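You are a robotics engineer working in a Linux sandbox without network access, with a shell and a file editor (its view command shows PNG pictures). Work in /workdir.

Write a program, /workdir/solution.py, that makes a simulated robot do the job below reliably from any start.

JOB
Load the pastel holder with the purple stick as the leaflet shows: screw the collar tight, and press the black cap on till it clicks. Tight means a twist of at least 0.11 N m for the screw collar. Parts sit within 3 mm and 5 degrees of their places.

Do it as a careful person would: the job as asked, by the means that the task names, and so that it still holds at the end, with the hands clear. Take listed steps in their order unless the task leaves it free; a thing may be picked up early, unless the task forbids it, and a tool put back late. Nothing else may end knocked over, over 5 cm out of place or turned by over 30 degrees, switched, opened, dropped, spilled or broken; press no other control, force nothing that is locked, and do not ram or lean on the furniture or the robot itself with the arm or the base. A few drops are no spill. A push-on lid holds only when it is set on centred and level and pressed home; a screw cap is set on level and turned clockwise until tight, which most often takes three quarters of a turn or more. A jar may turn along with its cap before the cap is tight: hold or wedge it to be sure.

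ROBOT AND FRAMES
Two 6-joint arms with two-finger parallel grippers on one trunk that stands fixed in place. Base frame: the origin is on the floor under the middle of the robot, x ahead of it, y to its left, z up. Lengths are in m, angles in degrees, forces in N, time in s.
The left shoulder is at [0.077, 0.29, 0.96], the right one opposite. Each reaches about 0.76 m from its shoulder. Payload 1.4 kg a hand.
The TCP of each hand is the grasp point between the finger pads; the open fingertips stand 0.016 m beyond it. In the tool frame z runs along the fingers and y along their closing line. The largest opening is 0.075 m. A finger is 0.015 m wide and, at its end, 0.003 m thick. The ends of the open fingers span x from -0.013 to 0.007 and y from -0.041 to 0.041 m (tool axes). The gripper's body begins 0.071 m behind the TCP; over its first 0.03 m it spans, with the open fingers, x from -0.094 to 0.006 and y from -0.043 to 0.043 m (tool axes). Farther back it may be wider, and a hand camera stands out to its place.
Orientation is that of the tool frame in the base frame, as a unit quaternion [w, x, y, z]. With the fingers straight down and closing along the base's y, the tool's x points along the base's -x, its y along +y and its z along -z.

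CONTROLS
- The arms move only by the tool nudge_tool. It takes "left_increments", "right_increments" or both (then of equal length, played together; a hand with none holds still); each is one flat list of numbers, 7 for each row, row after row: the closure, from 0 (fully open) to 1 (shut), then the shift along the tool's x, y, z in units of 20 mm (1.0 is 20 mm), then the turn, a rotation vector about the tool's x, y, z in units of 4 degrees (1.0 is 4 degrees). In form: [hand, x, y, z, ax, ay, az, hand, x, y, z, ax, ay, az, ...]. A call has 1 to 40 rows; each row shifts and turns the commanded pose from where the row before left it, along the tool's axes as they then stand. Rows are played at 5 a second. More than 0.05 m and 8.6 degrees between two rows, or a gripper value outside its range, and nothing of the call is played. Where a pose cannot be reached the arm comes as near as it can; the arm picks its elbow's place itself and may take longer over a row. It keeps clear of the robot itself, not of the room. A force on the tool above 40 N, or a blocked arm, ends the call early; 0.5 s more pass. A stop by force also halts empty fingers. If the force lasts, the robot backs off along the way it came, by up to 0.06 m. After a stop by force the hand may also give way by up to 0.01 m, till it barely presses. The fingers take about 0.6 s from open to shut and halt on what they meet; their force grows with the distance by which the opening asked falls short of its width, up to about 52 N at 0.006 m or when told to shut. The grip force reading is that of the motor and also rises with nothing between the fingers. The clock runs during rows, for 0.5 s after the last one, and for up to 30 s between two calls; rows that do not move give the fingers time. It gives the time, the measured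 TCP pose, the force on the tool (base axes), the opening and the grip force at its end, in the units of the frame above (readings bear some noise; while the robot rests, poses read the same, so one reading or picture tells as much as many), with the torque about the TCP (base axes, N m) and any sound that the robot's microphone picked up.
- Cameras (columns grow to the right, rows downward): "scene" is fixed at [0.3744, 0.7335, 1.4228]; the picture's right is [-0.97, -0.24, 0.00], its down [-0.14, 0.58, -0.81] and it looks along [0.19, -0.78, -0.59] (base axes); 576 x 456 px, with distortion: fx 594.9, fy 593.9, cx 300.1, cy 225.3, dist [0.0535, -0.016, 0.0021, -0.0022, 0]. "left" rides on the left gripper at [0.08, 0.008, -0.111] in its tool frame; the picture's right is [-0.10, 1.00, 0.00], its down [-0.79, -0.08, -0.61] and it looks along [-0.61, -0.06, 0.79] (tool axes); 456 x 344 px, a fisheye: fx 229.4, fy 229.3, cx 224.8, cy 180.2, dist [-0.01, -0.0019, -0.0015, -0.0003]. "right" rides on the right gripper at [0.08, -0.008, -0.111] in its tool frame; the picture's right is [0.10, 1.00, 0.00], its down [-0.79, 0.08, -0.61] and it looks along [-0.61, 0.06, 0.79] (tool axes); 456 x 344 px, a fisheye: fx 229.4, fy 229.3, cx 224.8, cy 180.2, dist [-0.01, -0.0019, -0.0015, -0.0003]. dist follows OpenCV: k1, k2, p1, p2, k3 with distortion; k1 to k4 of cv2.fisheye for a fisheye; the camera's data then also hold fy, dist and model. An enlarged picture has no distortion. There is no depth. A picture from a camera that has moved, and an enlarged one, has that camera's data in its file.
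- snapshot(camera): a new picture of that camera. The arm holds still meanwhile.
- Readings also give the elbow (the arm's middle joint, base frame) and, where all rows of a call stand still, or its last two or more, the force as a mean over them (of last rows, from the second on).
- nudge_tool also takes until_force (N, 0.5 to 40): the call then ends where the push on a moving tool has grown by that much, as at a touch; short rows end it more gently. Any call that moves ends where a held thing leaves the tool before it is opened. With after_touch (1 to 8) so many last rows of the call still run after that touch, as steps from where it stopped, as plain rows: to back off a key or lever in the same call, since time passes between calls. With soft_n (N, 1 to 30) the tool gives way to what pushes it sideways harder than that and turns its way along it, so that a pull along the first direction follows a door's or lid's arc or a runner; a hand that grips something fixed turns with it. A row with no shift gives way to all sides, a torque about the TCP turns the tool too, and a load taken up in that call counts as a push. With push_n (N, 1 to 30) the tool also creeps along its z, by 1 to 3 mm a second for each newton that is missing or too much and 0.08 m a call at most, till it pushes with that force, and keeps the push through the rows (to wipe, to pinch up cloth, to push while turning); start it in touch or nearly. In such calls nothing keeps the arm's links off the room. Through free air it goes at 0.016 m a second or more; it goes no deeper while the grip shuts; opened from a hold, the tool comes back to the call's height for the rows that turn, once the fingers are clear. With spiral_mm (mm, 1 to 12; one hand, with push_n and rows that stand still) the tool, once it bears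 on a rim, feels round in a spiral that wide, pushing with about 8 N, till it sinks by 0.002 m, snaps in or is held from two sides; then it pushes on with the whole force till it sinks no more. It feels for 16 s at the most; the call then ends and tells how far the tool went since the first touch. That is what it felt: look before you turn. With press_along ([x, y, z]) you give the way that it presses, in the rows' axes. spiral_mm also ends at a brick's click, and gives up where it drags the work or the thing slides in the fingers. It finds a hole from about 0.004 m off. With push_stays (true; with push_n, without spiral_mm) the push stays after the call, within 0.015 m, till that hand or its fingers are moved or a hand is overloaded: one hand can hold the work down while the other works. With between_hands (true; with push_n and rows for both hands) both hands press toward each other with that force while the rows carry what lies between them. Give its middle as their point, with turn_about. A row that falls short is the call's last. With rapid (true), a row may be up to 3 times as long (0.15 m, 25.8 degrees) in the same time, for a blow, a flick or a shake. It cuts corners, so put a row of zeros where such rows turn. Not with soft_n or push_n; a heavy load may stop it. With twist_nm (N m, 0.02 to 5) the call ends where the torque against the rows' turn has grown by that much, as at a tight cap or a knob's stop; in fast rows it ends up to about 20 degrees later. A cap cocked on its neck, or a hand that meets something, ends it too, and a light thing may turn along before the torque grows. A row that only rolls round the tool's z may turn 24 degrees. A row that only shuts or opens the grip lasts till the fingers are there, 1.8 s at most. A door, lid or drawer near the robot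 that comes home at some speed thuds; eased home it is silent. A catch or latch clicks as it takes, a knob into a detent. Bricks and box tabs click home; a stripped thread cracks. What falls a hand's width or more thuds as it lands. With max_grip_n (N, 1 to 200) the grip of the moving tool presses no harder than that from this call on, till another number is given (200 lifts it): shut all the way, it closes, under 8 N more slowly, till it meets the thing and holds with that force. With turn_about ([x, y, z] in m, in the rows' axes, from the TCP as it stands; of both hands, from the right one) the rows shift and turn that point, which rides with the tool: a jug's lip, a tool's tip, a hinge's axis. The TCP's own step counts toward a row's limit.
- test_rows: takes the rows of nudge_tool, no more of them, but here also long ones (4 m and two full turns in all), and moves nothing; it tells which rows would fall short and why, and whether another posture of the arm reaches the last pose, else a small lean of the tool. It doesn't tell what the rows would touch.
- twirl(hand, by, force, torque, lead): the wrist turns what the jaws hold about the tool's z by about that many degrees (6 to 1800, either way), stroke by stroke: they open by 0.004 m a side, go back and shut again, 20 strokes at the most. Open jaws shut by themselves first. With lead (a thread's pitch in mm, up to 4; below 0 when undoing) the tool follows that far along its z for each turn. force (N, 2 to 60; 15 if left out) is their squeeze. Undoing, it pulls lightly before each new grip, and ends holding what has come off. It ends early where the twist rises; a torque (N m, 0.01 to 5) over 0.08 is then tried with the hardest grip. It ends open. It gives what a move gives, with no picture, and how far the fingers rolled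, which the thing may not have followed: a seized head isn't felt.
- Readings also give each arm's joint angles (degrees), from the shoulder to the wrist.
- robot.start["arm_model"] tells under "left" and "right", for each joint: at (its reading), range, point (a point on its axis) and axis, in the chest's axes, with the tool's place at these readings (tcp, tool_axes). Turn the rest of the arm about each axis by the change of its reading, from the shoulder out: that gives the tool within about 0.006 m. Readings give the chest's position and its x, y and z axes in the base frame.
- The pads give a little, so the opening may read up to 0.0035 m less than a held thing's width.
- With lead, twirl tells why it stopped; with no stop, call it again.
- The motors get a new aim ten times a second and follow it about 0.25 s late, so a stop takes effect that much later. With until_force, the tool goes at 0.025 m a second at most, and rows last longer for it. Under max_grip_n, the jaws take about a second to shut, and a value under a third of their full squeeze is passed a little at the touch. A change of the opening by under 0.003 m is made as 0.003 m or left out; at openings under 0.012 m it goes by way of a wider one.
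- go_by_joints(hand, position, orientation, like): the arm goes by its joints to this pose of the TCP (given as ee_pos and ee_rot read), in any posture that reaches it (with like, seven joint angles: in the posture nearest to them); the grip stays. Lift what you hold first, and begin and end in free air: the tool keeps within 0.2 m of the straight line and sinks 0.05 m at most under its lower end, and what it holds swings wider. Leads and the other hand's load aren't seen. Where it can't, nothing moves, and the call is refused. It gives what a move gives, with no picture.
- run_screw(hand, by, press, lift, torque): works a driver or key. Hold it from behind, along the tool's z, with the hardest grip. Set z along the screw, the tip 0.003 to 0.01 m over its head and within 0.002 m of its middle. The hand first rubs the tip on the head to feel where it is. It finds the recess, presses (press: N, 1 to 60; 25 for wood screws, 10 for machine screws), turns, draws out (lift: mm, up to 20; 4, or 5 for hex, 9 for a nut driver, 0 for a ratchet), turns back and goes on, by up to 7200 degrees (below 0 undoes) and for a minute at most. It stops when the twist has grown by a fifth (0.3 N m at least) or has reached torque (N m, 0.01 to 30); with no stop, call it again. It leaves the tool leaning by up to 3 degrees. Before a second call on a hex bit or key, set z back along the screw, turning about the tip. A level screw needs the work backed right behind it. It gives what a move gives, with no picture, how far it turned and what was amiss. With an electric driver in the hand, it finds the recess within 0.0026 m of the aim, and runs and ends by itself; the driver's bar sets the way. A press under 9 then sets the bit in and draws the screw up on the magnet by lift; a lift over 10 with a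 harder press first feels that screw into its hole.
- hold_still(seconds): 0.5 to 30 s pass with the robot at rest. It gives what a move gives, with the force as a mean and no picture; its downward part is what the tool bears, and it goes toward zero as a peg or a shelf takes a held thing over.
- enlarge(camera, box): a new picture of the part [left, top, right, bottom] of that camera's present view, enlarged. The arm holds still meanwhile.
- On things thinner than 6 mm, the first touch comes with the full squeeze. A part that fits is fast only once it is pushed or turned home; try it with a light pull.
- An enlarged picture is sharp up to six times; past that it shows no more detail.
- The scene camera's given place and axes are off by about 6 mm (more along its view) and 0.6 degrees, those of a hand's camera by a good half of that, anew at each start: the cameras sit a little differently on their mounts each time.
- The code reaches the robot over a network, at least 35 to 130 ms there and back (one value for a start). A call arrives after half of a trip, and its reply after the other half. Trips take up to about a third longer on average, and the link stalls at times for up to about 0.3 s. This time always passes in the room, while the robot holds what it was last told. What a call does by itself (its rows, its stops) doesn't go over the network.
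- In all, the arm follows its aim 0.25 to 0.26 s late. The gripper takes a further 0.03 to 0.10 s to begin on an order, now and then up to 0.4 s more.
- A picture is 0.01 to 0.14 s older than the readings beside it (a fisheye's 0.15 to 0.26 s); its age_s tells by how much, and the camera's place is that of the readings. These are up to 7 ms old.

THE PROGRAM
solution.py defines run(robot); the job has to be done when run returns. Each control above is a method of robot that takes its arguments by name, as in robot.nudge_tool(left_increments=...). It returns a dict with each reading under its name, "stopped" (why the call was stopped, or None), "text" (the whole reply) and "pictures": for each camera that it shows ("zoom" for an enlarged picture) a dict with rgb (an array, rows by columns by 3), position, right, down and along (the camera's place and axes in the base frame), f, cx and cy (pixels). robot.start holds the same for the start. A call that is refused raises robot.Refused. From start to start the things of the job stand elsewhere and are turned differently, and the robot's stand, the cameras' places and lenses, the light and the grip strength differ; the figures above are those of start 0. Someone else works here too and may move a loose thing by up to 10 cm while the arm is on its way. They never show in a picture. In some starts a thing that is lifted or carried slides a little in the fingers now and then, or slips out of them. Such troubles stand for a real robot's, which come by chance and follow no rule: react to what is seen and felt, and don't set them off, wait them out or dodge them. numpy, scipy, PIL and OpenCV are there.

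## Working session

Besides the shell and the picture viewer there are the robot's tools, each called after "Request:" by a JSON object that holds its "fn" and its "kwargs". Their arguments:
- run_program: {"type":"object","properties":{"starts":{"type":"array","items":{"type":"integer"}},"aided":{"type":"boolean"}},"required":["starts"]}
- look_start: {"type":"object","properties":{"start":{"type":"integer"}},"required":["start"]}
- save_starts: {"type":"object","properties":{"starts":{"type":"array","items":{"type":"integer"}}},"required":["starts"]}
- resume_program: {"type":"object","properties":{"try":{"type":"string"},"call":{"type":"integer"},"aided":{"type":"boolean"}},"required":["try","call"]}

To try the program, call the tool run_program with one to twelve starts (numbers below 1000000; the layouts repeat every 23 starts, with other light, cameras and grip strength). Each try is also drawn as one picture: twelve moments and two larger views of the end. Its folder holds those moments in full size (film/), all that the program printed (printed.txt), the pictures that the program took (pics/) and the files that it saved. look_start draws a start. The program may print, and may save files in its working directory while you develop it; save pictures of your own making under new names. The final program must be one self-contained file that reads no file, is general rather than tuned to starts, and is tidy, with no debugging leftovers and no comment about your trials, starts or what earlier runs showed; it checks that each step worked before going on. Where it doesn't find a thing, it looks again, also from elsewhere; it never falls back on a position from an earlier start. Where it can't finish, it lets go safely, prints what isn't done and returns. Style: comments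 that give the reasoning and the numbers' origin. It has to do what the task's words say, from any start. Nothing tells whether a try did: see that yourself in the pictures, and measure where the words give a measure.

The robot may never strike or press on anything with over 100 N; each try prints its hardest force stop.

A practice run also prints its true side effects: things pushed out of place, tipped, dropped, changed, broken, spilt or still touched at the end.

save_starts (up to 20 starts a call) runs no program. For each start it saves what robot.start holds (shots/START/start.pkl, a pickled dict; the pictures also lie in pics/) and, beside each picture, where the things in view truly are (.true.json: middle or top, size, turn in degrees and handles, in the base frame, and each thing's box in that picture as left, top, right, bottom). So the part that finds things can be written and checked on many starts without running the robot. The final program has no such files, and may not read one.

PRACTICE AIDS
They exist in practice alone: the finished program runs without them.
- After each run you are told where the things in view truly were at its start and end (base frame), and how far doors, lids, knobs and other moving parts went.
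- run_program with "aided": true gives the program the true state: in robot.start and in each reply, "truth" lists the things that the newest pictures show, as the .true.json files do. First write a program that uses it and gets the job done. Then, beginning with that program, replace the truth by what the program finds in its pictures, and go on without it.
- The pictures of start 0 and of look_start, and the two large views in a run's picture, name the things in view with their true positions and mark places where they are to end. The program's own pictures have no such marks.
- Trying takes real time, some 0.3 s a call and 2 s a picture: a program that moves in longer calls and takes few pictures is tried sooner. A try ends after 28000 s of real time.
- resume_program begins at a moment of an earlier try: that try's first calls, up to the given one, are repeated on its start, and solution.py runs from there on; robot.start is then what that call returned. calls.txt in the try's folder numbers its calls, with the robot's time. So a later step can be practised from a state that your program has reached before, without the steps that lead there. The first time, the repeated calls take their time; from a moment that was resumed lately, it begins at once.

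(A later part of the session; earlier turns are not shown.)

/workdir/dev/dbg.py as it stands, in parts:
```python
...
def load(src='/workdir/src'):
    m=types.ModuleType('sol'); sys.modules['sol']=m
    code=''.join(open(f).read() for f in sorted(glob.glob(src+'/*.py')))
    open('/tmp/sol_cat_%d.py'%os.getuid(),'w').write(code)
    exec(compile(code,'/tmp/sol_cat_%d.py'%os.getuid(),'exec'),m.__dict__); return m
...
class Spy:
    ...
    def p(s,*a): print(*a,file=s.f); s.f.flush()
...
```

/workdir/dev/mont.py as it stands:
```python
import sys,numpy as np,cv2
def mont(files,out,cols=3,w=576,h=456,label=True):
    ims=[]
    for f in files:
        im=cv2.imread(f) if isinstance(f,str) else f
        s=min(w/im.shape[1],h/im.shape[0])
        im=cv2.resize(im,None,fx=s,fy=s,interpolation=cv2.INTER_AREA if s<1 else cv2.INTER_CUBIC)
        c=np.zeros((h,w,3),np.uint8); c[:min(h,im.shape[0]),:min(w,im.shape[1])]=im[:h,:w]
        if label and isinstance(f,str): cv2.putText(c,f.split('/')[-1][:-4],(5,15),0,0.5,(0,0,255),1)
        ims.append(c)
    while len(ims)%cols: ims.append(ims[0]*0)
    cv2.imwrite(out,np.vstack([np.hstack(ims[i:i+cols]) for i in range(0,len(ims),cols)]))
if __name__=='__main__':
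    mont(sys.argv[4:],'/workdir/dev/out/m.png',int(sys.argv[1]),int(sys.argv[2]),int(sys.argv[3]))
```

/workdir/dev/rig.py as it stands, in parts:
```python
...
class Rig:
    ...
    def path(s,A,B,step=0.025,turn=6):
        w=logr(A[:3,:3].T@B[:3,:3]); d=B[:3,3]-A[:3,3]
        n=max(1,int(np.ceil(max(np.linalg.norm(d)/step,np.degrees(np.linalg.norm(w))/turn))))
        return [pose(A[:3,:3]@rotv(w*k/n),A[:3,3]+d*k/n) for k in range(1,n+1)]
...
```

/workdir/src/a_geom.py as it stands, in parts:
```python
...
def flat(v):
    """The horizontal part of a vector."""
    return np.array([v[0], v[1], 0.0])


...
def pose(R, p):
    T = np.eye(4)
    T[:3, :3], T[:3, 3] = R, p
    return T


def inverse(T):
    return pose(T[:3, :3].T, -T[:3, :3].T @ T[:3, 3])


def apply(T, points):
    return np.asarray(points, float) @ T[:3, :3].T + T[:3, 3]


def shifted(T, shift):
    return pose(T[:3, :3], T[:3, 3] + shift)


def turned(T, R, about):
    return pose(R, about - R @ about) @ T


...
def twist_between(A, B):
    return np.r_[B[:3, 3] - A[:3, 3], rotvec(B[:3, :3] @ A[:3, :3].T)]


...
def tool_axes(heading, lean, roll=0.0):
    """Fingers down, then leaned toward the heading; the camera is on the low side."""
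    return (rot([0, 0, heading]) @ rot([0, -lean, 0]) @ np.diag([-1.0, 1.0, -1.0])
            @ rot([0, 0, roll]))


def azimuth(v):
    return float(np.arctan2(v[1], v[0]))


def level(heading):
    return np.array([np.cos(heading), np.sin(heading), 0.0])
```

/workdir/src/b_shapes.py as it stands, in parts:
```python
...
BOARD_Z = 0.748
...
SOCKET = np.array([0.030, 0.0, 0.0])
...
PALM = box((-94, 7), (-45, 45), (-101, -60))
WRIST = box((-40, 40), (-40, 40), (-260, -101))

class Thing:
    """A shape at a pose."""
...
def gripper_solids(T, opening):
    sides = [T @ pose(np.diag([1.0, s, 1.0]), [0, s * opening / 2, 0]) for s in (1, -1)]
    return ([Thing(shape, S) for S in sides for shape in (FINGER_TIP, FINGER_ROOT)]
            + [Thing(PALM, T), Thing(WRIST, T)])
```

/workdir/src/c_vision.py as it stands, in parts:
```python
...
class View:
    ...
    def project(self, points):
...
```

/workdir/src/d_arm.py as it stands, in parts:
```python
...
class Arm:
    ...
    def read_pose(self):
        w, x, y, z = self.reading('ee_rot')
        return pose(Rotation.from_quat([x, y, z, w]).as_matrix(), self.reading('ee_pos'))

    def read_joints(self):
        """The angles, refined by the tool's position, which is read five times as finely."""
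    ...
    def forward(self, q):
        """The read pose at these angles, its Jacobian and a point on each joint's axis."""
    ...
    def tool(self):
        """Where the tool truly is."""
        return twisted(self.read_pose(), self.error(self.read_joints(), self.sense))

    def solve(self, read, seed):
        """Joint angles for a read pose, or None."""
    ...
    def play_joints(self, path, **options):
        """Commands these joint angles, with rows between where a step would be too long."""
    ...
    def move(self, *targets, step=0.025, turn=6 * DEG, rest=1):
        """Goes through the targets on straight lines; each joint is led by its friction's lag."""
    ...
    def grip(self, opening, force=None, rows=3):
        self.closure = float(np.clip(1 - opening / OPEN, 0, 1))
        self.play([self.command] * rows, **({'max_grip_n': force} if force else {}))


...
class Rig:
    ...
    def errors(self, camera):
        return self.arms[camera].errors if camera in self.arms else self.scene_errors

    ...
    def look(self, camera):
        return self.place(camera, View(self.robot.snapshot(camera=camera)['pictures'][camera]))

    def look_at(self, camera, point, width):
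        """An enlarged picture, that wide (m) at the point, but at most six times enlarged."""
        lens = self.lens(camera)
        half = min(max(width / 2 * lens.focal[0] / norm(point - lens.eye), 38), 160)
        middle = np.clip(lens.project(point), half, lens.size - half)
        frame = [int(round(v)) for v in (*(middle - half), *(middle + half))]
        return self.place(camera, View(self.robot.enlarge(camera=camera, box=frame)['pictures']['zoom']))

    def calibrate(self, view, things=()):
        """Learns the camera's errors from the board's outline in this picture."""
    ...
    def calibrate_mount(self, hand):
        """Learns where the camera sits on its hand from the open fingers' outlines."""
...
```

View /workdir/dev/out/m.png

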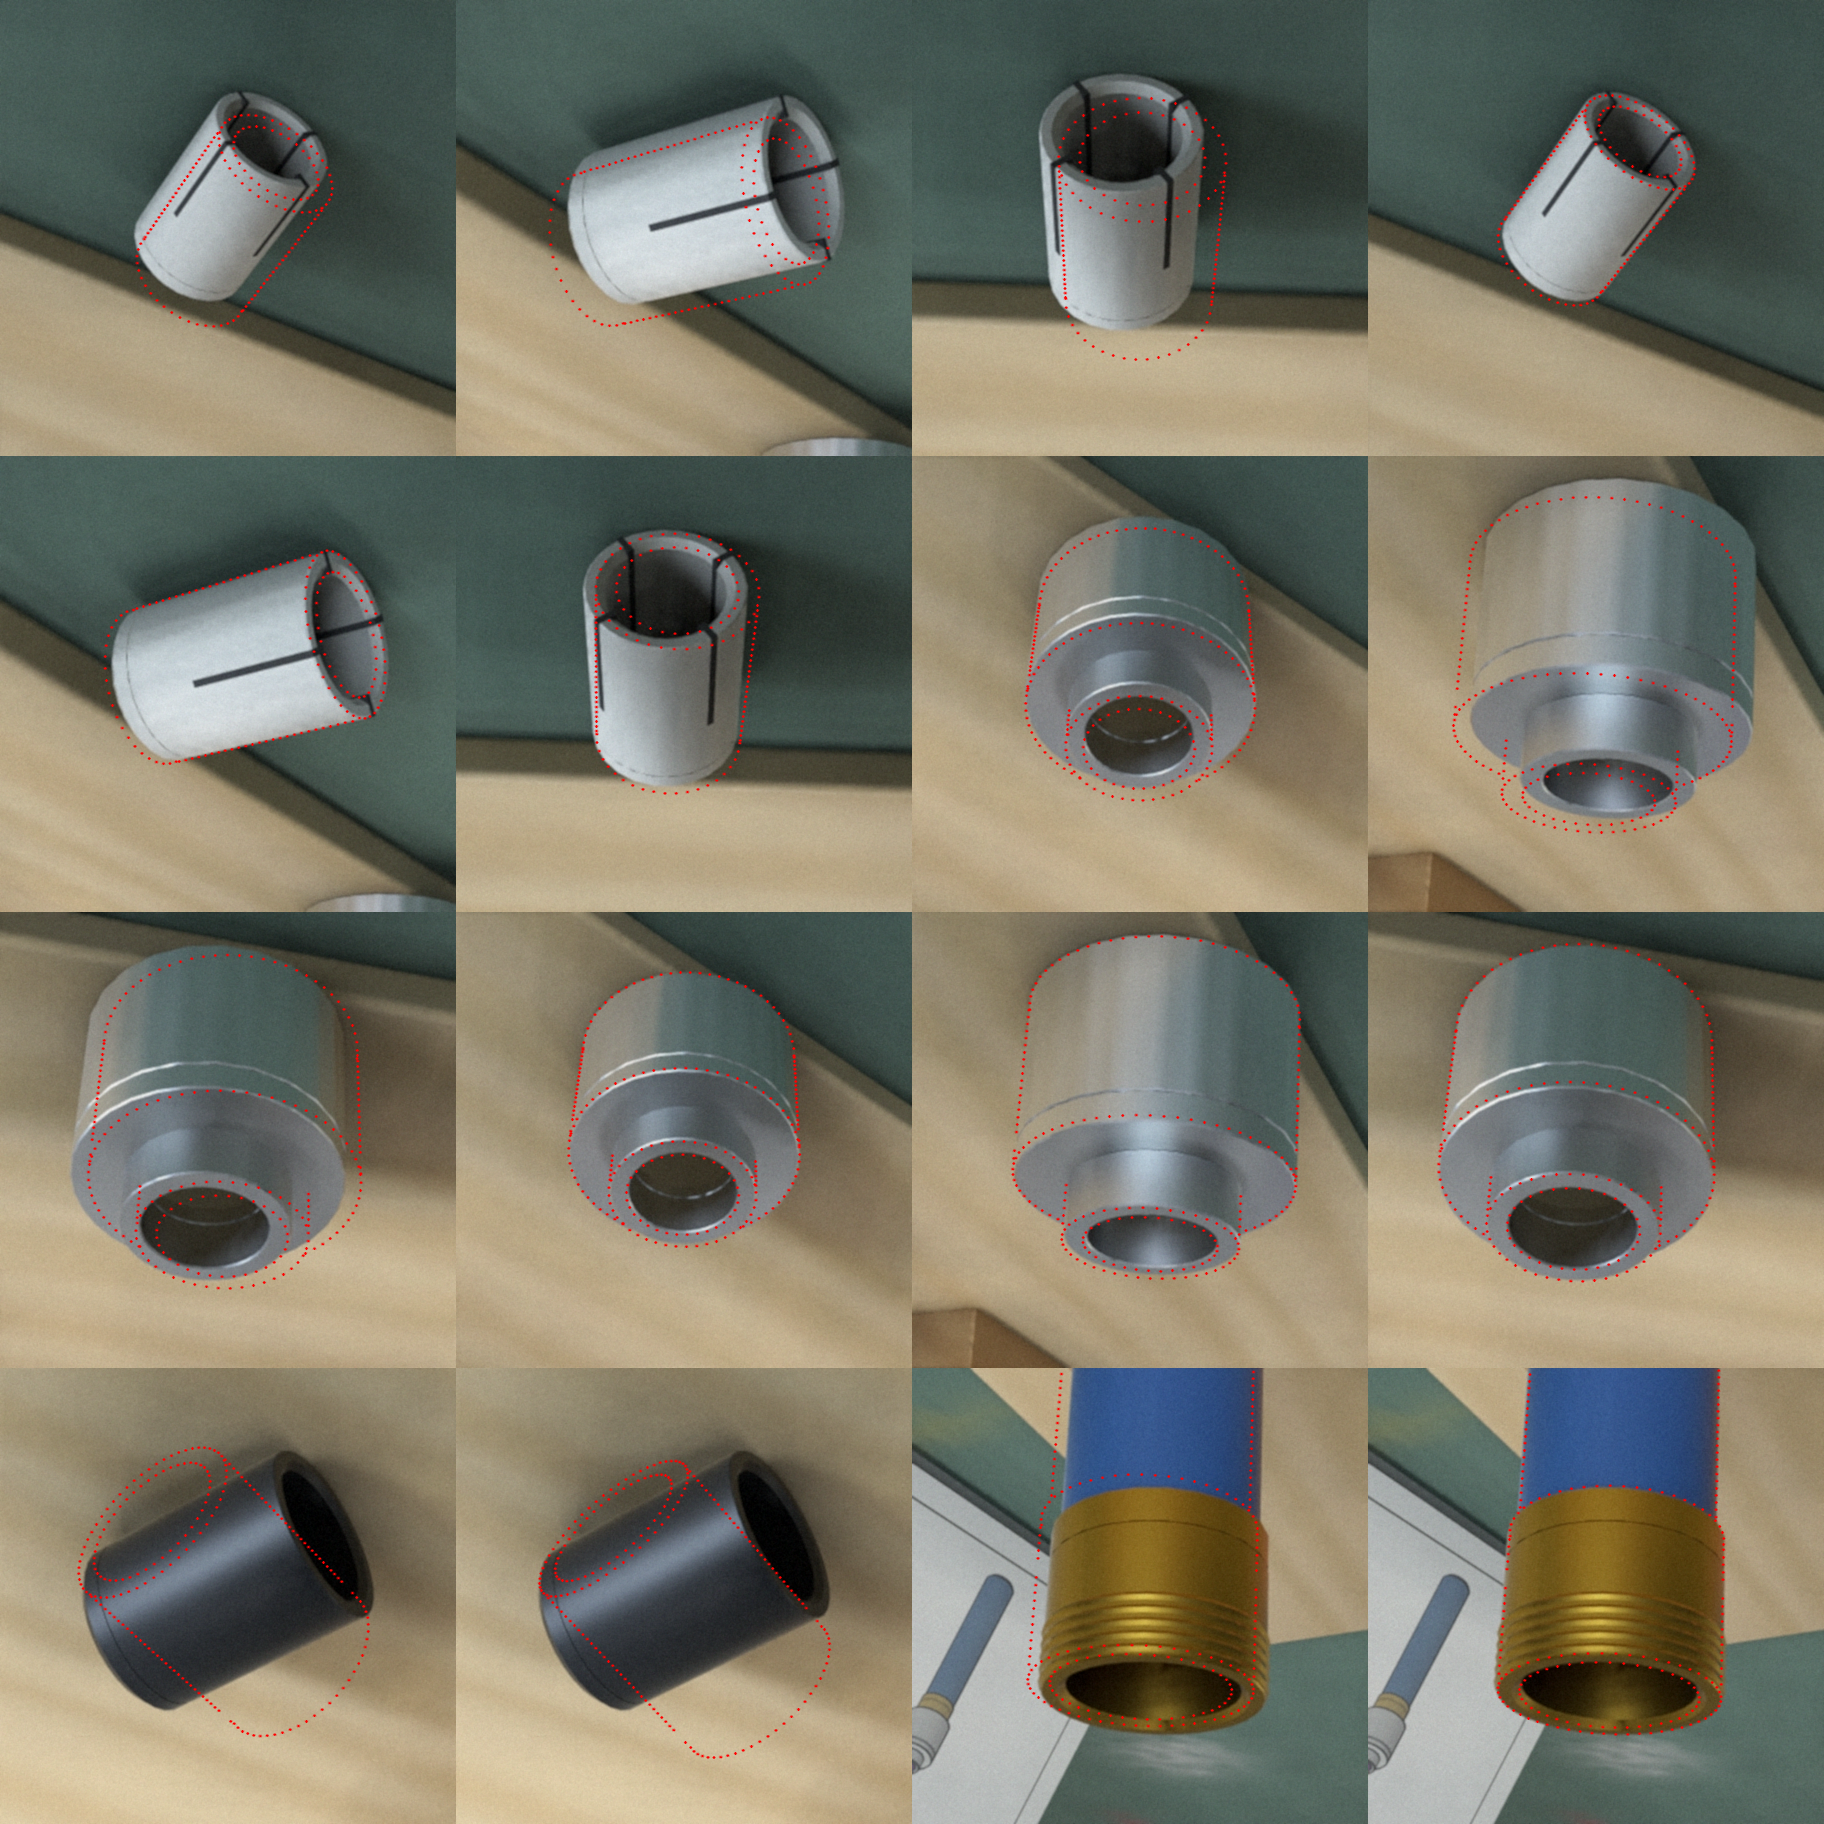

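```bash
cd /workdir && cat > dev/t10.py <<'EOF'
from dbg import *
st=pickle.load(open('/workdir/shots/3/start.pkl','rb'))
class R: start=st
g=Rig(R); a=g.arms['right']
np.set_printoptions(precision=3)
T,J,pts=a.forward(a.read_joints())
print(np.degrees(a.limits))
print(apply(inverse(T),pts)); print(J[3:].T@T[:3,:3])
print(pts)
EOF
python3 dev/t10.py; ls runs/008_start8/film; python3 dev/mont.py 3 576 456 runs/008_start8/film/*0[3-9]*.png
```

```text
[[-148.  173.]
 [ -88.  118.]
 [   2.  175.]
 [ -88.   88.]
 [   2.  178.]
 [-118.  118.]]
[[ 0.194 -0.202  0.086]
 [ 0.179 -0.189  0.045]
 [ 0.15  -0.16  -0.216]
 [-0.043  0.001 -0.24 ]
 [-0.074  0.025 -0.166]
 [-0.044 -0.    -0.131]]
[[ 0.006  0.012 -1.   ]
 [ 0.638  0.77   0.013]
 [ 0.638  0.77   0.013]
 [ 0.638  0.77   0.013]
 [ 0.77  -0.638  0.   ]
 [ 0.    -0.     1.   ]]
[[ 0.06  -0.3    0.919]
 [ 0.075 -0.287  0.96 ]
 [ 0.106 -0.261  1.221]
 [ 0.297 -0.098  1.246]
 [ 0.328 -0.073  1.172]
 [ 0.297 -0.098  1.137]]
00_0s.png
01_6s.png
02_11s.png
03_17s.png
04_26s.png
05_31s.png
06_41s.png
07_47s.png
08_56s.png
09_62s.png
10_67s.png
11_68s.png
```

View /workdir/runs/008_start8/film.png

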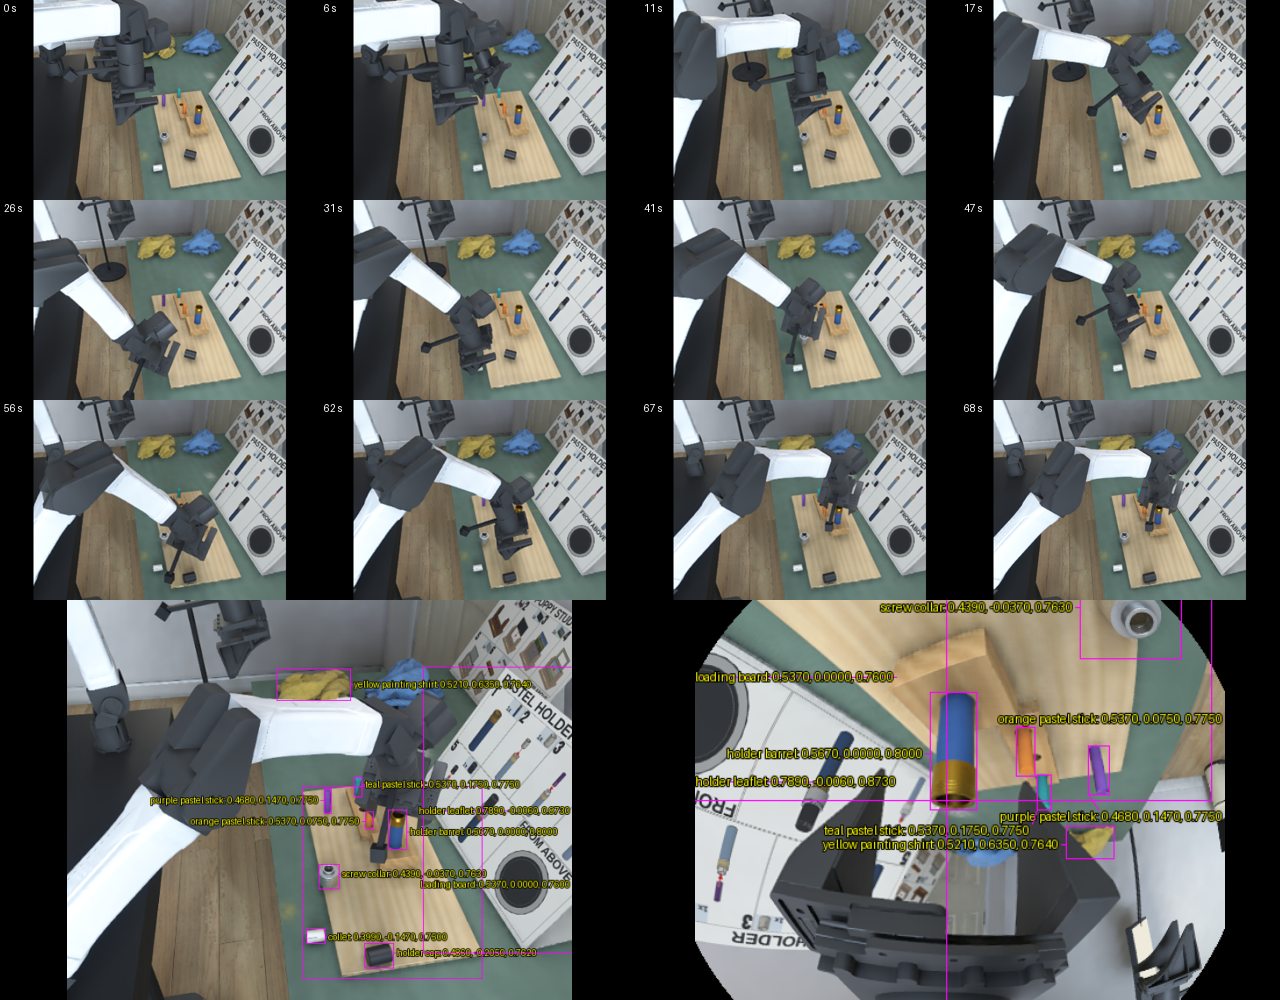

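```bash
cd /workdir && sed -i 's/^WRIST = box((-40, 40), (-40, 40), (-260, -101))/WRIST = box((-80, -8), (-36, 36), (-270, -101))/' src/b_shapes.py && cat >> dev/dbg.py <<'EOF'
def aided_start(robot,hands=('left','right')):
    spy=Spy(robot); g=Rig(spy); P=spy.p
    tr={t['name']:t for t in robot.start['truth']}
    c=tr['loading board']['centre']; g.board=pose(np.eye(3),[c[0],c[1],BOARD_Z]); B=apply(g.board,SOCKET)
    for h in hands:
        a=g.arms[h]; hd=azimuth(B-a.base)
        for k,(back,z,dh,lean) in enumerate([(0.2,0.95,-hd,5),(0.15,0.92,0.4,20),(0.12,0.90,-0.3,30)]):
            a.move(pose(tool_axes(hd+dh,lean*DEG),flat(B)-back*level(hd)+z*UP))
            if k==0: P('mount',g.calibrate_mount(h),a.errors.x[-6:-3]*1e3)
            v=g.look(h); T=v.T.copy(); P('cal',g.calibrate(v),twist_between(T,v.T)[:3]*1e3,twist_between(T,v.T)[3:]/DEG*10)
        if h!=hands[-1]: a.move(pose(tool_axes(0,10*DEG),[0.3,0.35*a.side,0.98]))
    return spy,g,tr,B
def show(spy,*names):
    for t in spy.truth:
        if any(n in t['name'] for n in names): spy.p('   TRUE',t['name'],t['centre'],t.get('yaw'),t.get('tilt'))
EOF
cat > solution.py <<'EOF'
import sys; sys.path.insert(0,'/workdir/dev')
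from dbg import *
def run(robot):
    spy,g,tr,B=aided_start(robot,('left',)); P=spy.p
    a=g.arms['left']; hd=azimuth(B-a.base)
    # repeatability
    T0=pose(tool_axes(hd,40*DEG),flat(B)+0.90*UP)
    a.move(T0); q0=a.read_joints()
    spy.quiet=True
    d=np.array([1.5,2.5,-2.5,2,2,2])*DEG
    P('J',a.forward(q0)[1][:3]*1e3*DEG)
    for dq in [0,0,0,0.1,0.2,0.3,0.4,0.5,0]:
        q=q0+dq*DEG; s=np.sign(d)
        a.play_joints([q-d-s*a.drag]*3+[q-d*(1-k/5)+s*a.drag for k in range(1,6)]+[q+s*a.drag]*2)
        P('rep',dq,(a.read_joints()-q)/DEG*100,(a.read_pose()[:3,3]-a.forward(q)[0][:3,3])*1e4)
    # single joint small steps
    for j in (0,1,2,3,4):
        qc=a.solve(a.command,a.read_joints()); q1=a.read_joints(); L=[]
        for k in range(8):
            qc=qc.copy(); qc[j]+=0.1*DEG*np.sign(d[j]); a.play_joints([qc]); L.append((a.read_joints()-q1)/DEG*100)
        P('joint',j,np.array(L)[:,j],L[-1])
    spy.quiet=False
    G=pose(tool_axes(hd,40*DEG),flat(B)+0.832*UP)
    a.move(G@pose(np.eye(3),[0,0,-0.04]),G)
    g.look('left'); show(spy,'barrel','board')
    a.grip(0,25,rows=6); g.look('left'); show(spy,'barrel','board')
    c=a.tool()[:3,3]; T=a.tool()
    for ang in (-8,-16,-24,-12,0):
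        a.move(turned(T,rot([0,0,ang*DEG]),c),turn=3*DEG,rest=3); g.look('left'); show(spy,'barrel','board')
    for sh in ([0,0,.01],[0,0,0],[0,0,-.01],[0,0,-.02],[0,0,-.04],[0,0,0],[.015,0,0],[-.015,0,0],[0,0,0],[0,.015,0],[0,-.015,0],[0,0,0]):
        P('shift',sh); a.move(shifted(T,np.array(sh)),step=0.005,rest=3); g.look('left'); show(spy,'barrel','board')
    a.grip(OPEN); a.move(G@pose(np.eye(3),[0,0,-0.06]))
EOF
```

```text
(no output)
```

Request:
{"fn": "run_program", "kwargs": {"starts": [3], "aided": true}}

```text
start 3: the program ran to its end; ended at 106 s after 97 calls; force stops 0; side effects: none; picture: runs/009_start3/film.png
truly, at the start (base frame, m): collet middle [0.475, -0.028, 0.762], turned -131.0 degrees; purple pastel stick middle [0.391, 0.175, 0.775], turned 81.0 degrees; screw collar middle [0.483, -0.09, 0.763], turned 124.0 degrees; holder cap middle [0.567, -0.114, 0.762], turned -97.0 degrees; orange pastel stick middle [0.487, 0.125, 0.775], turned -90.0 degrees; holder barrel middle [0.517, 0.05, 0.8], turned -90.0 degrees; loading board middle [0.487, 0.05, 0.76], turned -90.0 degrees; teal pastel stick middle [0.487, 0.225, 0.775], turned -90.0 degrees
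truly, at the end (base frame, m): collet middle [0.463, -0.024, 0.762], turned -129.0 degrees; purple pastel stick middle [0.373, 0.176, 0.775], turned 82.0 degrees; screw collar middle [0.473, -0.086, 0.763], turned 126.0 degrees; holder cap middle [0.561, -0.107, 0.762], turned -6.0 degrees; holder barrel middle [0.502, 0.056, 0.8], turned -86.0 degrees; orange pastel stick middle [0.47, 0.13, 0.775], turned -88.0 degrees; loading board middle [0.472, 0.055, 0.76], turned -88.0 degrees; teal pastel stick middle [0.467, 0.229, 0.775], turned -88.0 degrees; holder leaflet middle [0.772, 0.026, 0.873], turned -98.0 degrees
```

```bash
cd /workdir && cat $(ls -d runs/* | tail -1)/log.txt
```

```text
#1 t2 l [345.3 146.2 948.1] F [ 1.  -0.3  2. ] M [0.0, 0.06, 0.01] op 75/0  
mount 90 [ 0.  -2.3 -2.4]
cal 130 [-3.8 -2.2  1. ] [ 22.4 -23.1 -16.1]
#4 t3 l [387.  121.4 917.2] F [ 4.3 -1.6  0.3] M [-0.05, 0.03, 0.05] op 75/0  
cal 148 [-1.3  0.7 -0.4] [ 1.5  3.2 -1.3]
#6 t6 l [417.7 107.2 894.7] F [-0.1 -0.6  1.5] M [0.01, 0.04, 0.03] op 75/0  
cal 115 [ 3.6 -1.5 -0.8] [-0.8 -7.2  8.2]
#8 t7 l [520.4  49.  895.6] F [-3.8  1.7 -0.8] M [0.02, 0.03, -0.02] op 75/0  
J [[-4.4 -1.  -4.4 -3.3  1.4 -0.4]
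 [-8.   0.5  2.3  1.7  2.5 -0.7]
 [-0.  -8.8 -6.3 -2.1 -0.1  0. ]]
rep 0 [-11.8  11.2  40.6 -41.9   6.  -18.4] [  1.1  15.1 -26.5]
rep 0 [-7.  18.4 17.  -7.3 16.   5.1] [ -1.9  13.1 -25.5]
rep 0 [ -8.5  24.2   2.3 -15.7  -6.8   1.9] [  4.1   4.1 -19.5]
rep 0.1 [-12.5  14.3  21.9 -15.4  -6.5   0.4] [ -1.8  11.8 -23.2]
rep 0.2 [-14.3  14.5  12.6  -2.3 -14.4 -16.3] [ -1.7  12.3 -20. ]
rep 0.3 [-17.5   4.4  43.1 -22.2 -29.2   1.3] [ -9.5  12.8 -25.7]
rep 0.4 [ -2.4  -4.9  57.5 -24.7  18.8   3.3] [-13.3  15.3 -26.6]
rep 0.5 [-26.2  -0.2  37.8 -16.2 -27.3  -5.1] [ -4.1  20.6 -19.5]
rep 0 [-10.5   4.1  40.8 -32.2   6.5 -16.5] [ -1.9  15.1 -22.5]
joint 0 [ 5.9  8.8 32.9 33.  46.  64.9 68.7 76.4] [ 76.4  27.4 -89.  108.   18.8  31.5]
joint 1 [ 0.7  3.9  3.5  9.6 31.  31.  33.6 44.2] [11.6 44.2 -3.7 -3.5  2.3 -5.1]
joint 2 [ -1.9  -1.7  -3.3 -18.  -58.6 -60.4 -60.6 -62.2] [  3.3  37.6 -62.2  20.3  -5.7  -2.1]
joint 3 [ 3.1  3.2  3.2  2.6  1.9 12.2 18.1 18.1] [ 2.5  3.7 -7.  18.1  1.2 16.4]
joint 4 [-0.7 -0.9  6.3  6.3 35.9 41.1 44.4 44.4] [ 2.1  4.7 -7.   4.7 44.4 -0.4]
#58 t63 l [512.8  50.3 826. ] F [-3.1  2.2  0.9] M [0.0, 0.06, -0.03] op 75/0  
   TRUE holder barrel [0.517, 0.05, 0.8] -90.0 0
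   TRUE loading board [0.487, 0.05, 0.76] -90.0 0
#60 t68 l [516.4  47.9 829.3] F [-2.9  1.7  0.2] M [0.02, -0.05, -0.03] op 25/21  
   TRUE holder barrel [0.517, 0.049, 0.801] -90.0 1
   TRUE loading board [0.487, 0.05, 0.76] -90.0 0
#62 t69 l [516.5  50.1 829.5] F [-3.6  1.4  0.4] M [0.01, -0.08, 0.03] op 25/21  
   TRUE holder barrel [0.516, 0.049, 0.801] -98.0 1
   TRUE loading board [0.487, 0.05, 0.76] -90.0 0
#64 t71 l [516.7  50.  829.9] F [-4.   1.3  0.5] M [-0.04, -0.04, 0.02] op 25/21  
   TRUE holder barrel [0.517, 0.049, 0.801] -106.0 1
   TRUE loading board [0.487, 0.05, 0.76] -90.0 0
#66 t73 l [516.3  50.2 830.3] F [-4.1  1.3  0.7] M [0.01, -0.01, 0.01] op 25/21  
   TRUE holder barrel [0.517, 0.049, 0.801] -114.0 1
   TRUE loading board [0.487, 0.05, 0.76] -90.0 0
#68 t75 l [515.2  48.8 831. ] F [ 3.5 -1.  -0.8] M [0.0, 0.0, -0.07] op 25/21  
   TRUE holder barrel [0.516, 0.05, 0.801] -102.0 1
   TRUE loading board [0.487, 0.05, 0.76] -90.0 0
#70 t78 l [515.9  48.5 830.3] F [ 2.6 -1.1 -0.9] M [-0.04, -0.02, -0.02] op 25/21  
   TRUE holder barrel [0.516, 0.05, 0.801] -90.0 1
   TRUE loading board [0.487, 0.05, 0.76] -90.0 0
shift [0, 0, 0.01]
#72 t79 l [515.1  49.2 834.6] F [ 0.1  0.2 -3.2] M [-0.06, -0.06, -0.04] op 25/22  
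   TRUE holder barrel [0.516, 0.051, 0.804] -90.0 1
   TRUE loading board [0.487, 0.05, 0.76] -90.0 0
shift [0, 0, 0]
#74 t81 l [515.  49. 829.] F [0.4 0.1 1.5] M [0.05, 0.08, -0.05] op 25/21  
   TRUE holder barrel [0.516, 0.05, 0.801] -90.0 1
   TRUE loading board [0.487, 0.05, 0.76] -90.0 0
shift [0, 0, -0.01]
#76 t83 l [518.4  47.3 828.3] F [-1.4  1.   5.7] M [0.1, 0.03, 0.0] op 25/20  
   TRUE holder barrel [0.518, 0.049, 0.801] -89.0 2
   TRUE loading board [0.487, 0.05, 0.76] -90.0 0
shift [0, 0, -0.02]
#78 t85 l [520.7  45.9 827.7] F [-3.2  1.7  8.4] M [0.02, 0.01, 0.03] op 25/21  
   TRUE holder barrel [0.519, 0.048, 0.801] -89.0 4
   TRUE loading board [0.487, 0.05, 0.76] -90.0 0
shift [0, 0, -0.04]
#80 t88 l [526.3  42.3 820.1] F [-5.1  2.8 11.6] M [0.05, 0.0, 0.02] op 24/22  
   TRUE holder barrel [0.519, 0.048, 0.801] -88.0 4
   TRUE loading board [0.487, 0.05, 0.76] -90.0 0
shift [0, 0, 0]
#82 t90 l [518.2  46.6 827.8] F [ 1.6 -0.1 -3.7] M [-0.05, -0.13, -0.01] op 24/22  
   TRUE holder barrel [0.515, 0.05, 0.805] -87.0 3
   TRUE loading board [0.487, 0.05, 0.76] -90.0 0
shift [0.015, 0, 0]
#84 t92 l [522.8  50.5 822.3] F [-5.   1.5 -0.3] M [-0.01, 0.03, 0.04] op 24/22  
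   TRUE holder barrel [0.517, 0.051, 0.801] -87.0 1
   TRUE loading board [0.487, 0.05, 0.76] -90.0 0
shift [-0.015, 0, 0]
#86 t94 l [503.   53.2 824.1] F [ 5.6 -1.8 -2.8] M [-0.01, 0.17, -0.01] op 24/22  
   TRUE holder barrel [0.5, 0.057, 0.802] -86.0 4
   TRUE loading board [0.472, 0.055, 0.76] -88.0 0
shift [0, 0, 0]
#88 t96 l [508.2  53.8 821.5] F [-4.8  1.9  0.5] M [0.01, -0.01, 0.04] op 24/22  
   TRUE holder barrel [0.503, 0.055, 0.801] -87.0 0
   TRUE loading board [0.472, 0.055, 0.76] -88.0 0
shift [0, 0.015, 0]
#90 t98 l [508.2  57.6 823.7] F [ 3.4 -3.9 -2.5] M [-0.01, 0.03, 0.06] op 24/22  
   TRUE holder barrel [0.502, 0.057, 0.801] -88.0 3
   TRUE loading board [0.472, 0.055, 0.76] -88.0 0
shift [0, -0.015, 0]
#92 t101 l [509.4  47.3 821.7] F [-5.1  4.9  1.3] M [-0.03, 0.0, -0.07] op 24/22  
   TRUE holder barrel [0.504, 0.054, 0.801] -85.0 4
   TRUE loading board [0.472, 0.055, 0.76] -88.0 0
shift [0, 0, 0]
#94 t102 l [510.9  52.6 823.1] F [ 3.2 -2.3 -0.9] M [0.05, 0.05, 0.01] op 24/22  
   TRUE holder barrel [0.504, 0.055, 0.801] -87.0 2
   TRUE loading board [0.472, 0.055, 0.76] -88.0 0
#96 t104 l [513.7  51.6 826.6] F [ 3.1 -1.7 -1.2] M [0.03, 0.03, 0.0] op 75/0  
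#97 t106 l [483.2  69.  879.2] F [ 2.6 -1.5 -0.3] M [-0.01, -0.05, 0.01] op 75/0  
```

```bash
cd /workdir
cat > solution.py <<'EOF'
import sys; sys.path.insert(0,'/workdir/dev')
from dbg import *
def run(robot):
    spy,g,tr,B=aided_start(robot,('right','left')); P=spy.p
    a=g.arms['left']; b=g.arms['right']; out=[]
    def shot(cam,p,w,wide=False):
        v=g.look(cam) if wide else g.look_at(cam,np.array(p),w)
        out.append((v,b.tool(),b.opening,b.read_joints()))
    try:
        # left camera looks along -y, level
        a.move(pose(tool_axes(0,10*DEG),[0.33,0.25,0.98]),pose(tool_axes(-80*DEG,52*DEG),[0.40,0.12,0.93]))
        b.move(pose(tool_axes(0,0),[0.37,-0.15,0.88]))
        shot('left',0,0,True); shot('left',apply(b.tool(),[-0.01,0,-0.07]),0.24); shot('left',apply(b.tool(),[-0.02,0,-0.02]),0.12)
        shot('scene',apply(b.tool(),[-0.01,0,-0.07]),0.24)
        b.move(pose(tool_axes(90*DEG,0),[0.40,-0.17,0.88]))
        shot('left',apply(b.tool(),[-0.04,0,-0.05]),0.2)
        b.grip(0.024); shot('left',apply(b.tool(),[-0.04,0,-0.05]),0.2)
        b.move(pose(tool_axes(0,0),[0.37,-0.15,0.88]),pose(tool_axes(-85*DEG,0),[0.40,-0.14,0.88]))
        shot('left',apply(b.tool(),[0,0,-0.06]),0.2)
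        b.move(pose(tool_axes(0,0),[0.37,-0.15,0.88]),pose(tool_axes(60*DEG,80*DEG),[0.38,-0.08,0.93]))
        shot('left',apply(b.tool(),[-0.01,0,-0.05]),0.2)
        b.move(pose(tool_axes(0,90*DEG),[0.47,-0.15,0.92]))
        shot('left',0,0,True)
        b.move(pose(tool_axes(0,20*DEG),[0.35,-0.3,0.95]))
        a.move(pose(tool_axes(-20*DEG,10*DEG),[0.40,0.10,0.90]))
        v=g.look('left'); g.calibrate(v); out.append((v,b.tool(),b.opening,0))
        shot('left',B+0.02*UP,0.13); shot('scene',B+0.02*UP,0.3)
        v=g.look('scene'); P(g.calibrate(v)); out.append((v,b.tool(),b.opening,0))
    finally: pickle.dump((tr,spy.truth,out),open('views.pkl','wb'))
EOF
```

```text
(no output)
```

Request:
{"fn": "run_program", "kwargs": {"starts": [3], "aided": true}}

```text
start 3: the program ran to its end; ended at 56 s after 37 calls; force stops 0; side effects: none; picture: runs/010_start3/film.png
truly, at the start (base frame, m): collet middle [0.475, -0.028, 0.762], turned -131.0 degrees; purple pastel stick middle [0.391, 0.175, 0.775], turned 81.0 degrees; screw collar middle [0.483, -0.09, 0.763], turned 124.0 degrees; holder cap middle [0.567, -0.114, 0.762], turned -97.0 degrees; orange pastel stick middle [0.487, 0.125, 0.775], turned -90.0 degrees; holder barrel middle [0.517, 0.05, 0.8], turned -90.0 degrees; loading board middle [0.487, 0.05, 0.76], turned -90.0 degrees; teal pastel stick middle [0.487, 0.225, 0.775], turned -90.0 degrees
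truly, at the end (base frame, m): collet middle [0.475, -0.028, 0.762], turned -131.0 degrees; purple pastel stick middle [0.391, 0.175, 0.775], turned 81.0 degrees; screw collar middle [0.483, -0.09, 0.763], turned 124.0 degrees; holder cap middle [0.567, -0.114, 0.762], turned -97.0 degrees; orange pastel stick middle [0.487, 0.125, 0.775], turned -90.0 degrees; holder barrel middle [0.517, 0.05, 0.8], turned -90.0 degrees; loading board middle [0.487, 0.05, 0.76], turned -90.0 degrees; teal pastel stick middle [0.487, 0.225, 0.775], turned -90.0 degrees; holder leaflet middle [0.772, 0.026, 0.873], turned -98.0 degrees; orange duster middle [0.649, -0.489, 0.755], its own corners [[0.668, -0.463, 0.741], [0.679, -0.547, 0.741], [0.608, -0.441, 0.741], [0.593, -0.378, 0.741]], 35% lying open; red duster middle [0.469, -0.653, 0.754], its own corners [[0.552, -0.592, 0.741], [0.548, -0.706, 0.741], [0.478, -0.767, 0.741], [0.348, -0.623, 0.741]], 42% lying open
```

```bash
cd /workdir && cat >> dev/dbg.py <<'EOF'
def wire(view,things,im=None,color=(0,255,255),scale=1):
    if im is None: im=cv2.resize(view.rgb[...,::-1].astype(np.uint8),None,fx=scale,fy=scale,interpolation=cv2.INTER_CUBIC)
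    for t in things:
        if not hasattr(t.shape,'corners'): continue
        C=t.shape.corners; on=np.abs(C@t.shape.planes[:,:3].T+t.shape.planes[:,3])<2e-5
        for i in range(len(C)):
            for j in range(i):
                if (on[i]&on[j]).sum()>=2:
                    u=(view.project(apply(t.T,np.linspace(C[i],C[j],8)))+.5)*scale-.5
                    if np.abs(u).max()<5000: cv2.polylines(im,[np.round(u*4).astype(np.int32)],False,color,1,cv2.LINE_AA,2)
    return im
def gam(im,g=0.55): return (255*(im/255.)**g).astype(np.uint8)
def last(): return sorted(glob.glob('/workdir/runs/*'))[-1]
EOF
cat > dev/t11.py <<'EOF'
from dbg import *
from mont import mont
tr,t2,out=pickle.load(open(last()+'/views.pkl','rb'))
print([t for t in t2 if 'leaf' in t['name']])
ims=[]
for v,T,op,q in out[:9]:
    im=gam(v.rgb[...,::-1]).copy()
    ims.append(wire(v,gripper_solids(T,op),im))
mont(ims,'dev/out/m.png',3,600,600)
EOF
python3 dev/t11.py; tail -5 $(ls -d runs/* | tail -1)/log.txt
```

```text
[{'name': 'holder leaflet', 'centre': [0.772, 0.026, 0.873], 'size': [0.42, 0.193, 0.265], 'yaw': -98.0, 'tilt': 0, 'foot_top_z': [0.74, 1.005]}]
#28 t45 r [374.8 -74.4 920.8] F [0.6 0.7 3.1] M [-0.02, 0.07, -0.05] op 24/0  
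#30 t48 r [ 462.4 -148.5  910.1] F [-0.8 -0.8  1.6] M [-0.07, 0.04, 0.02] op 24/0  
#32 t52 r [ 353.9 -296.8  940.1] F [-2.7  0.2 -1.1] M [-0.01, -0.05, -0.01] op 24/0  
#33 t56 l [402.1  99.8 894.7] F [-3.5  2.8 -1.8] M [-0.06, 0.03, -0.06] op 75/0  
130
```

View /workdir/dev/out/m.png

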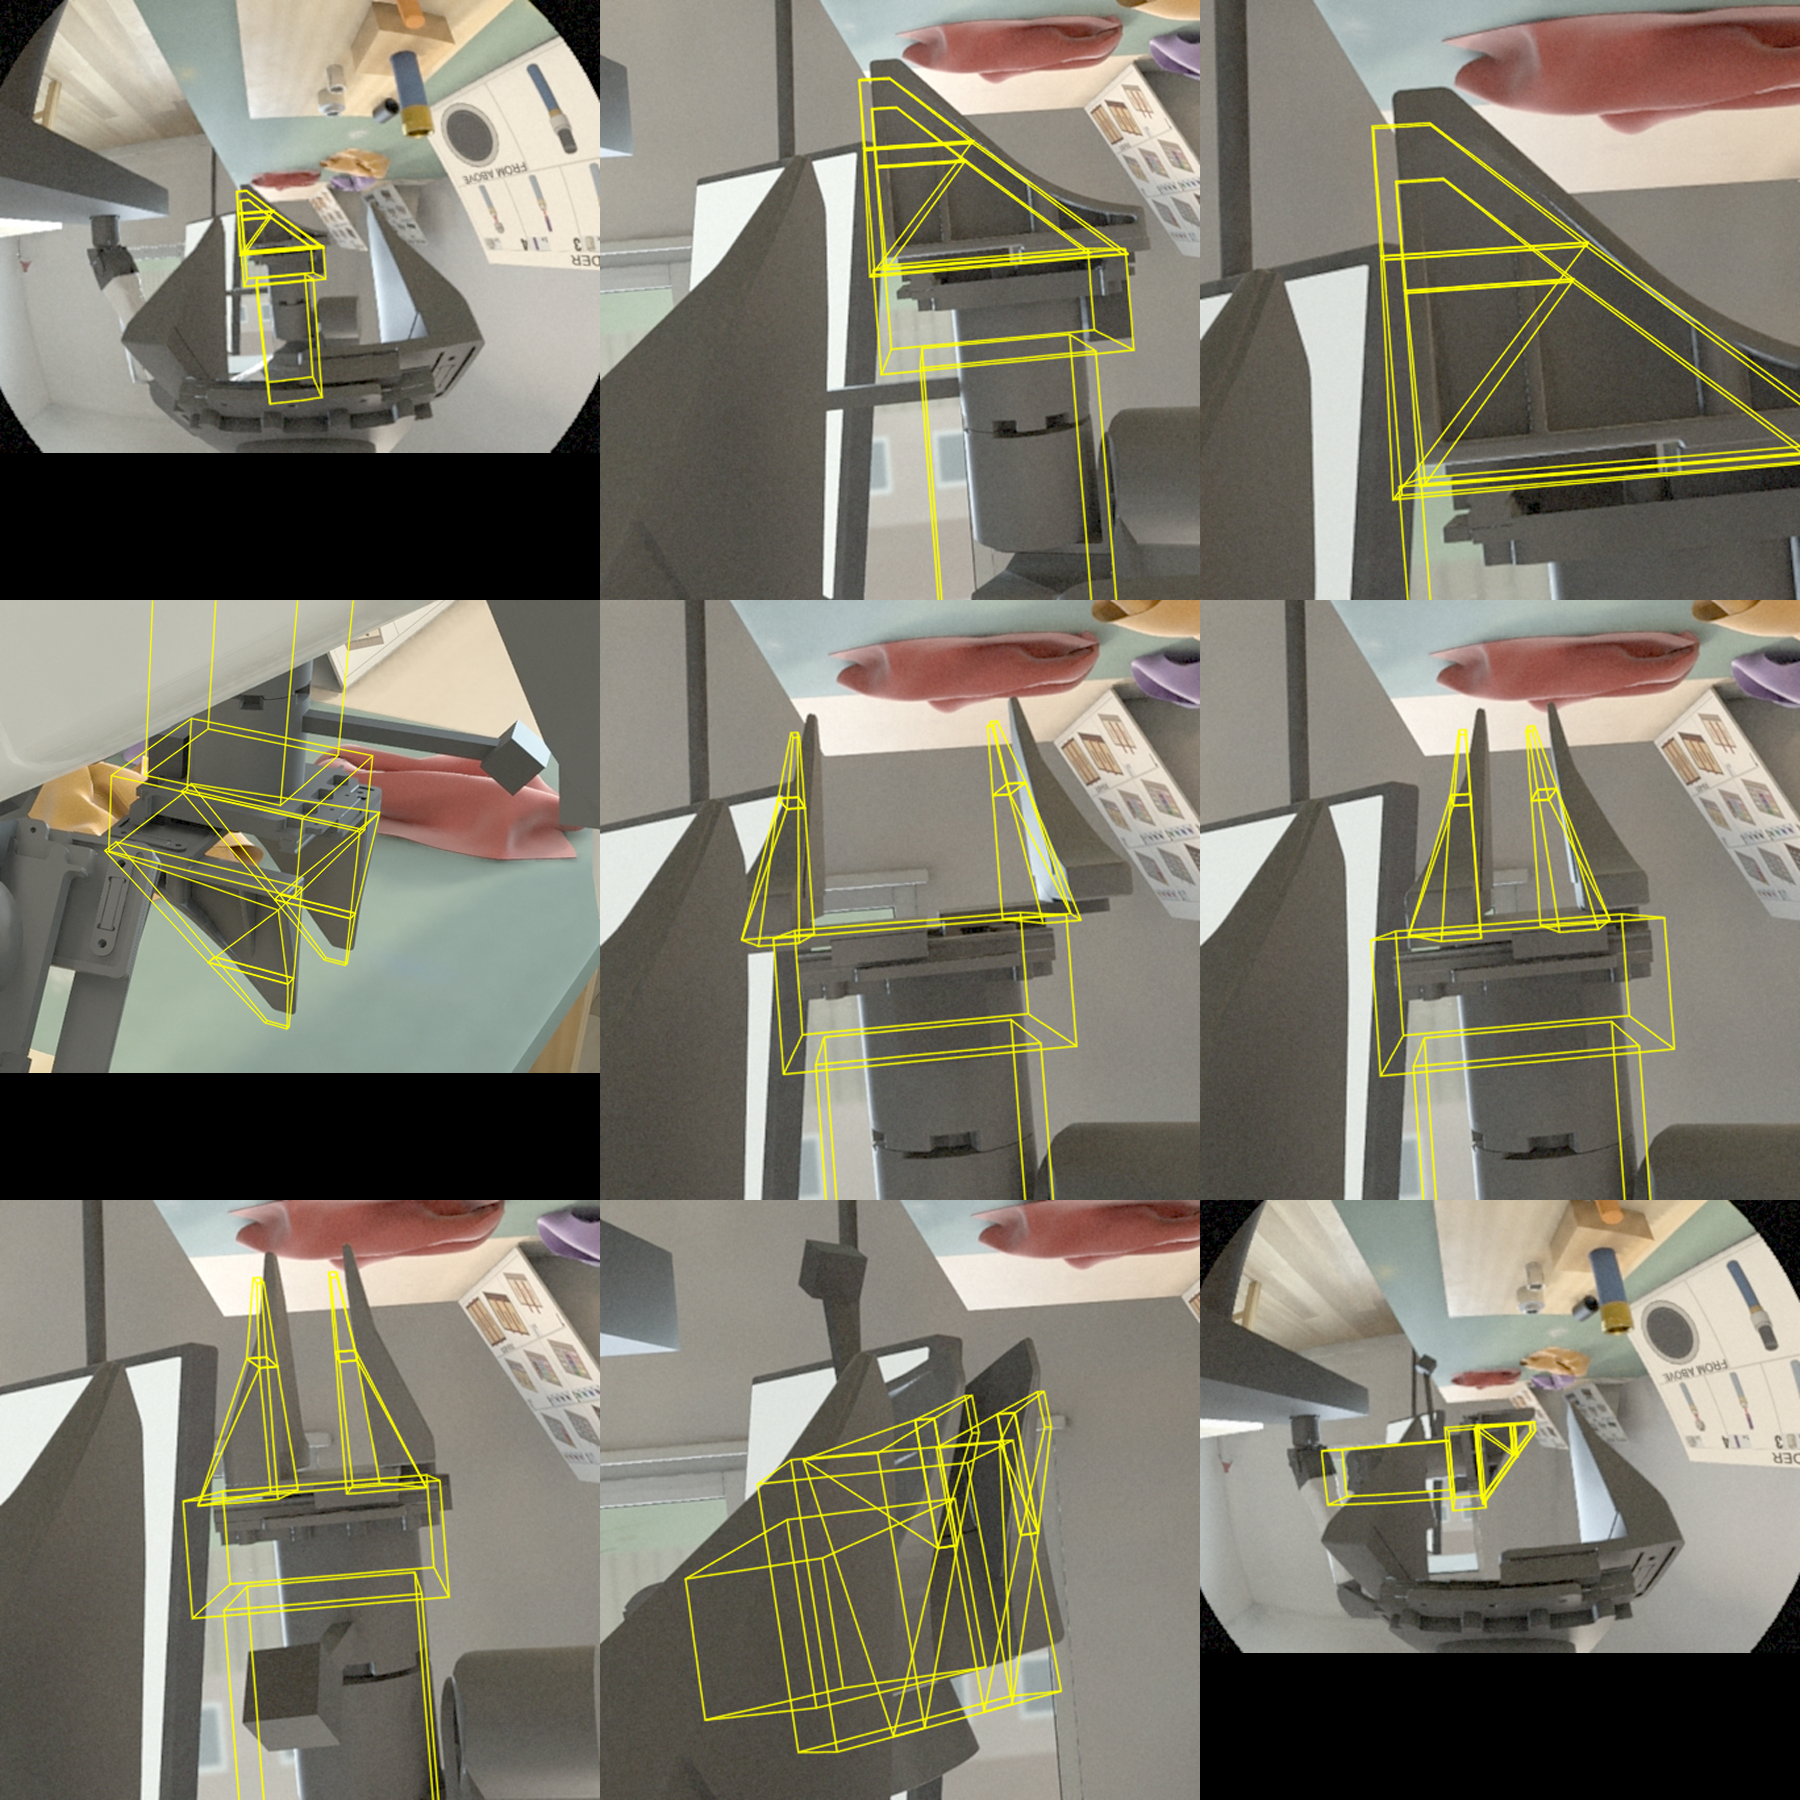

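```bash
cd /workdir && cat > dev/t12.py <<'EOF'
from dbg import *
from mont import mont
tr,t2,out=pickle.load(open(last()+'/views.pkl','rb'))
c=tr['loading board']['centre']; Bd=pose(np.eye(3),[c[0],c[1],BOARD_Z])
ims=[]
out[10][0].T=out[9][0].T; out[11][0].T=out[12][0].T
for v,T,op,q in out[9:13]:
    s=900/v.size[0]
    ims.append(wire(v,[Thing(x,Bd) for x in (BOARD,BLOCK,RACK)],scale=s))
mont(ims,'dev/out/m.png',2,900,900)
EOF
python3 dev/t12.py
```

```text
(no output)
```

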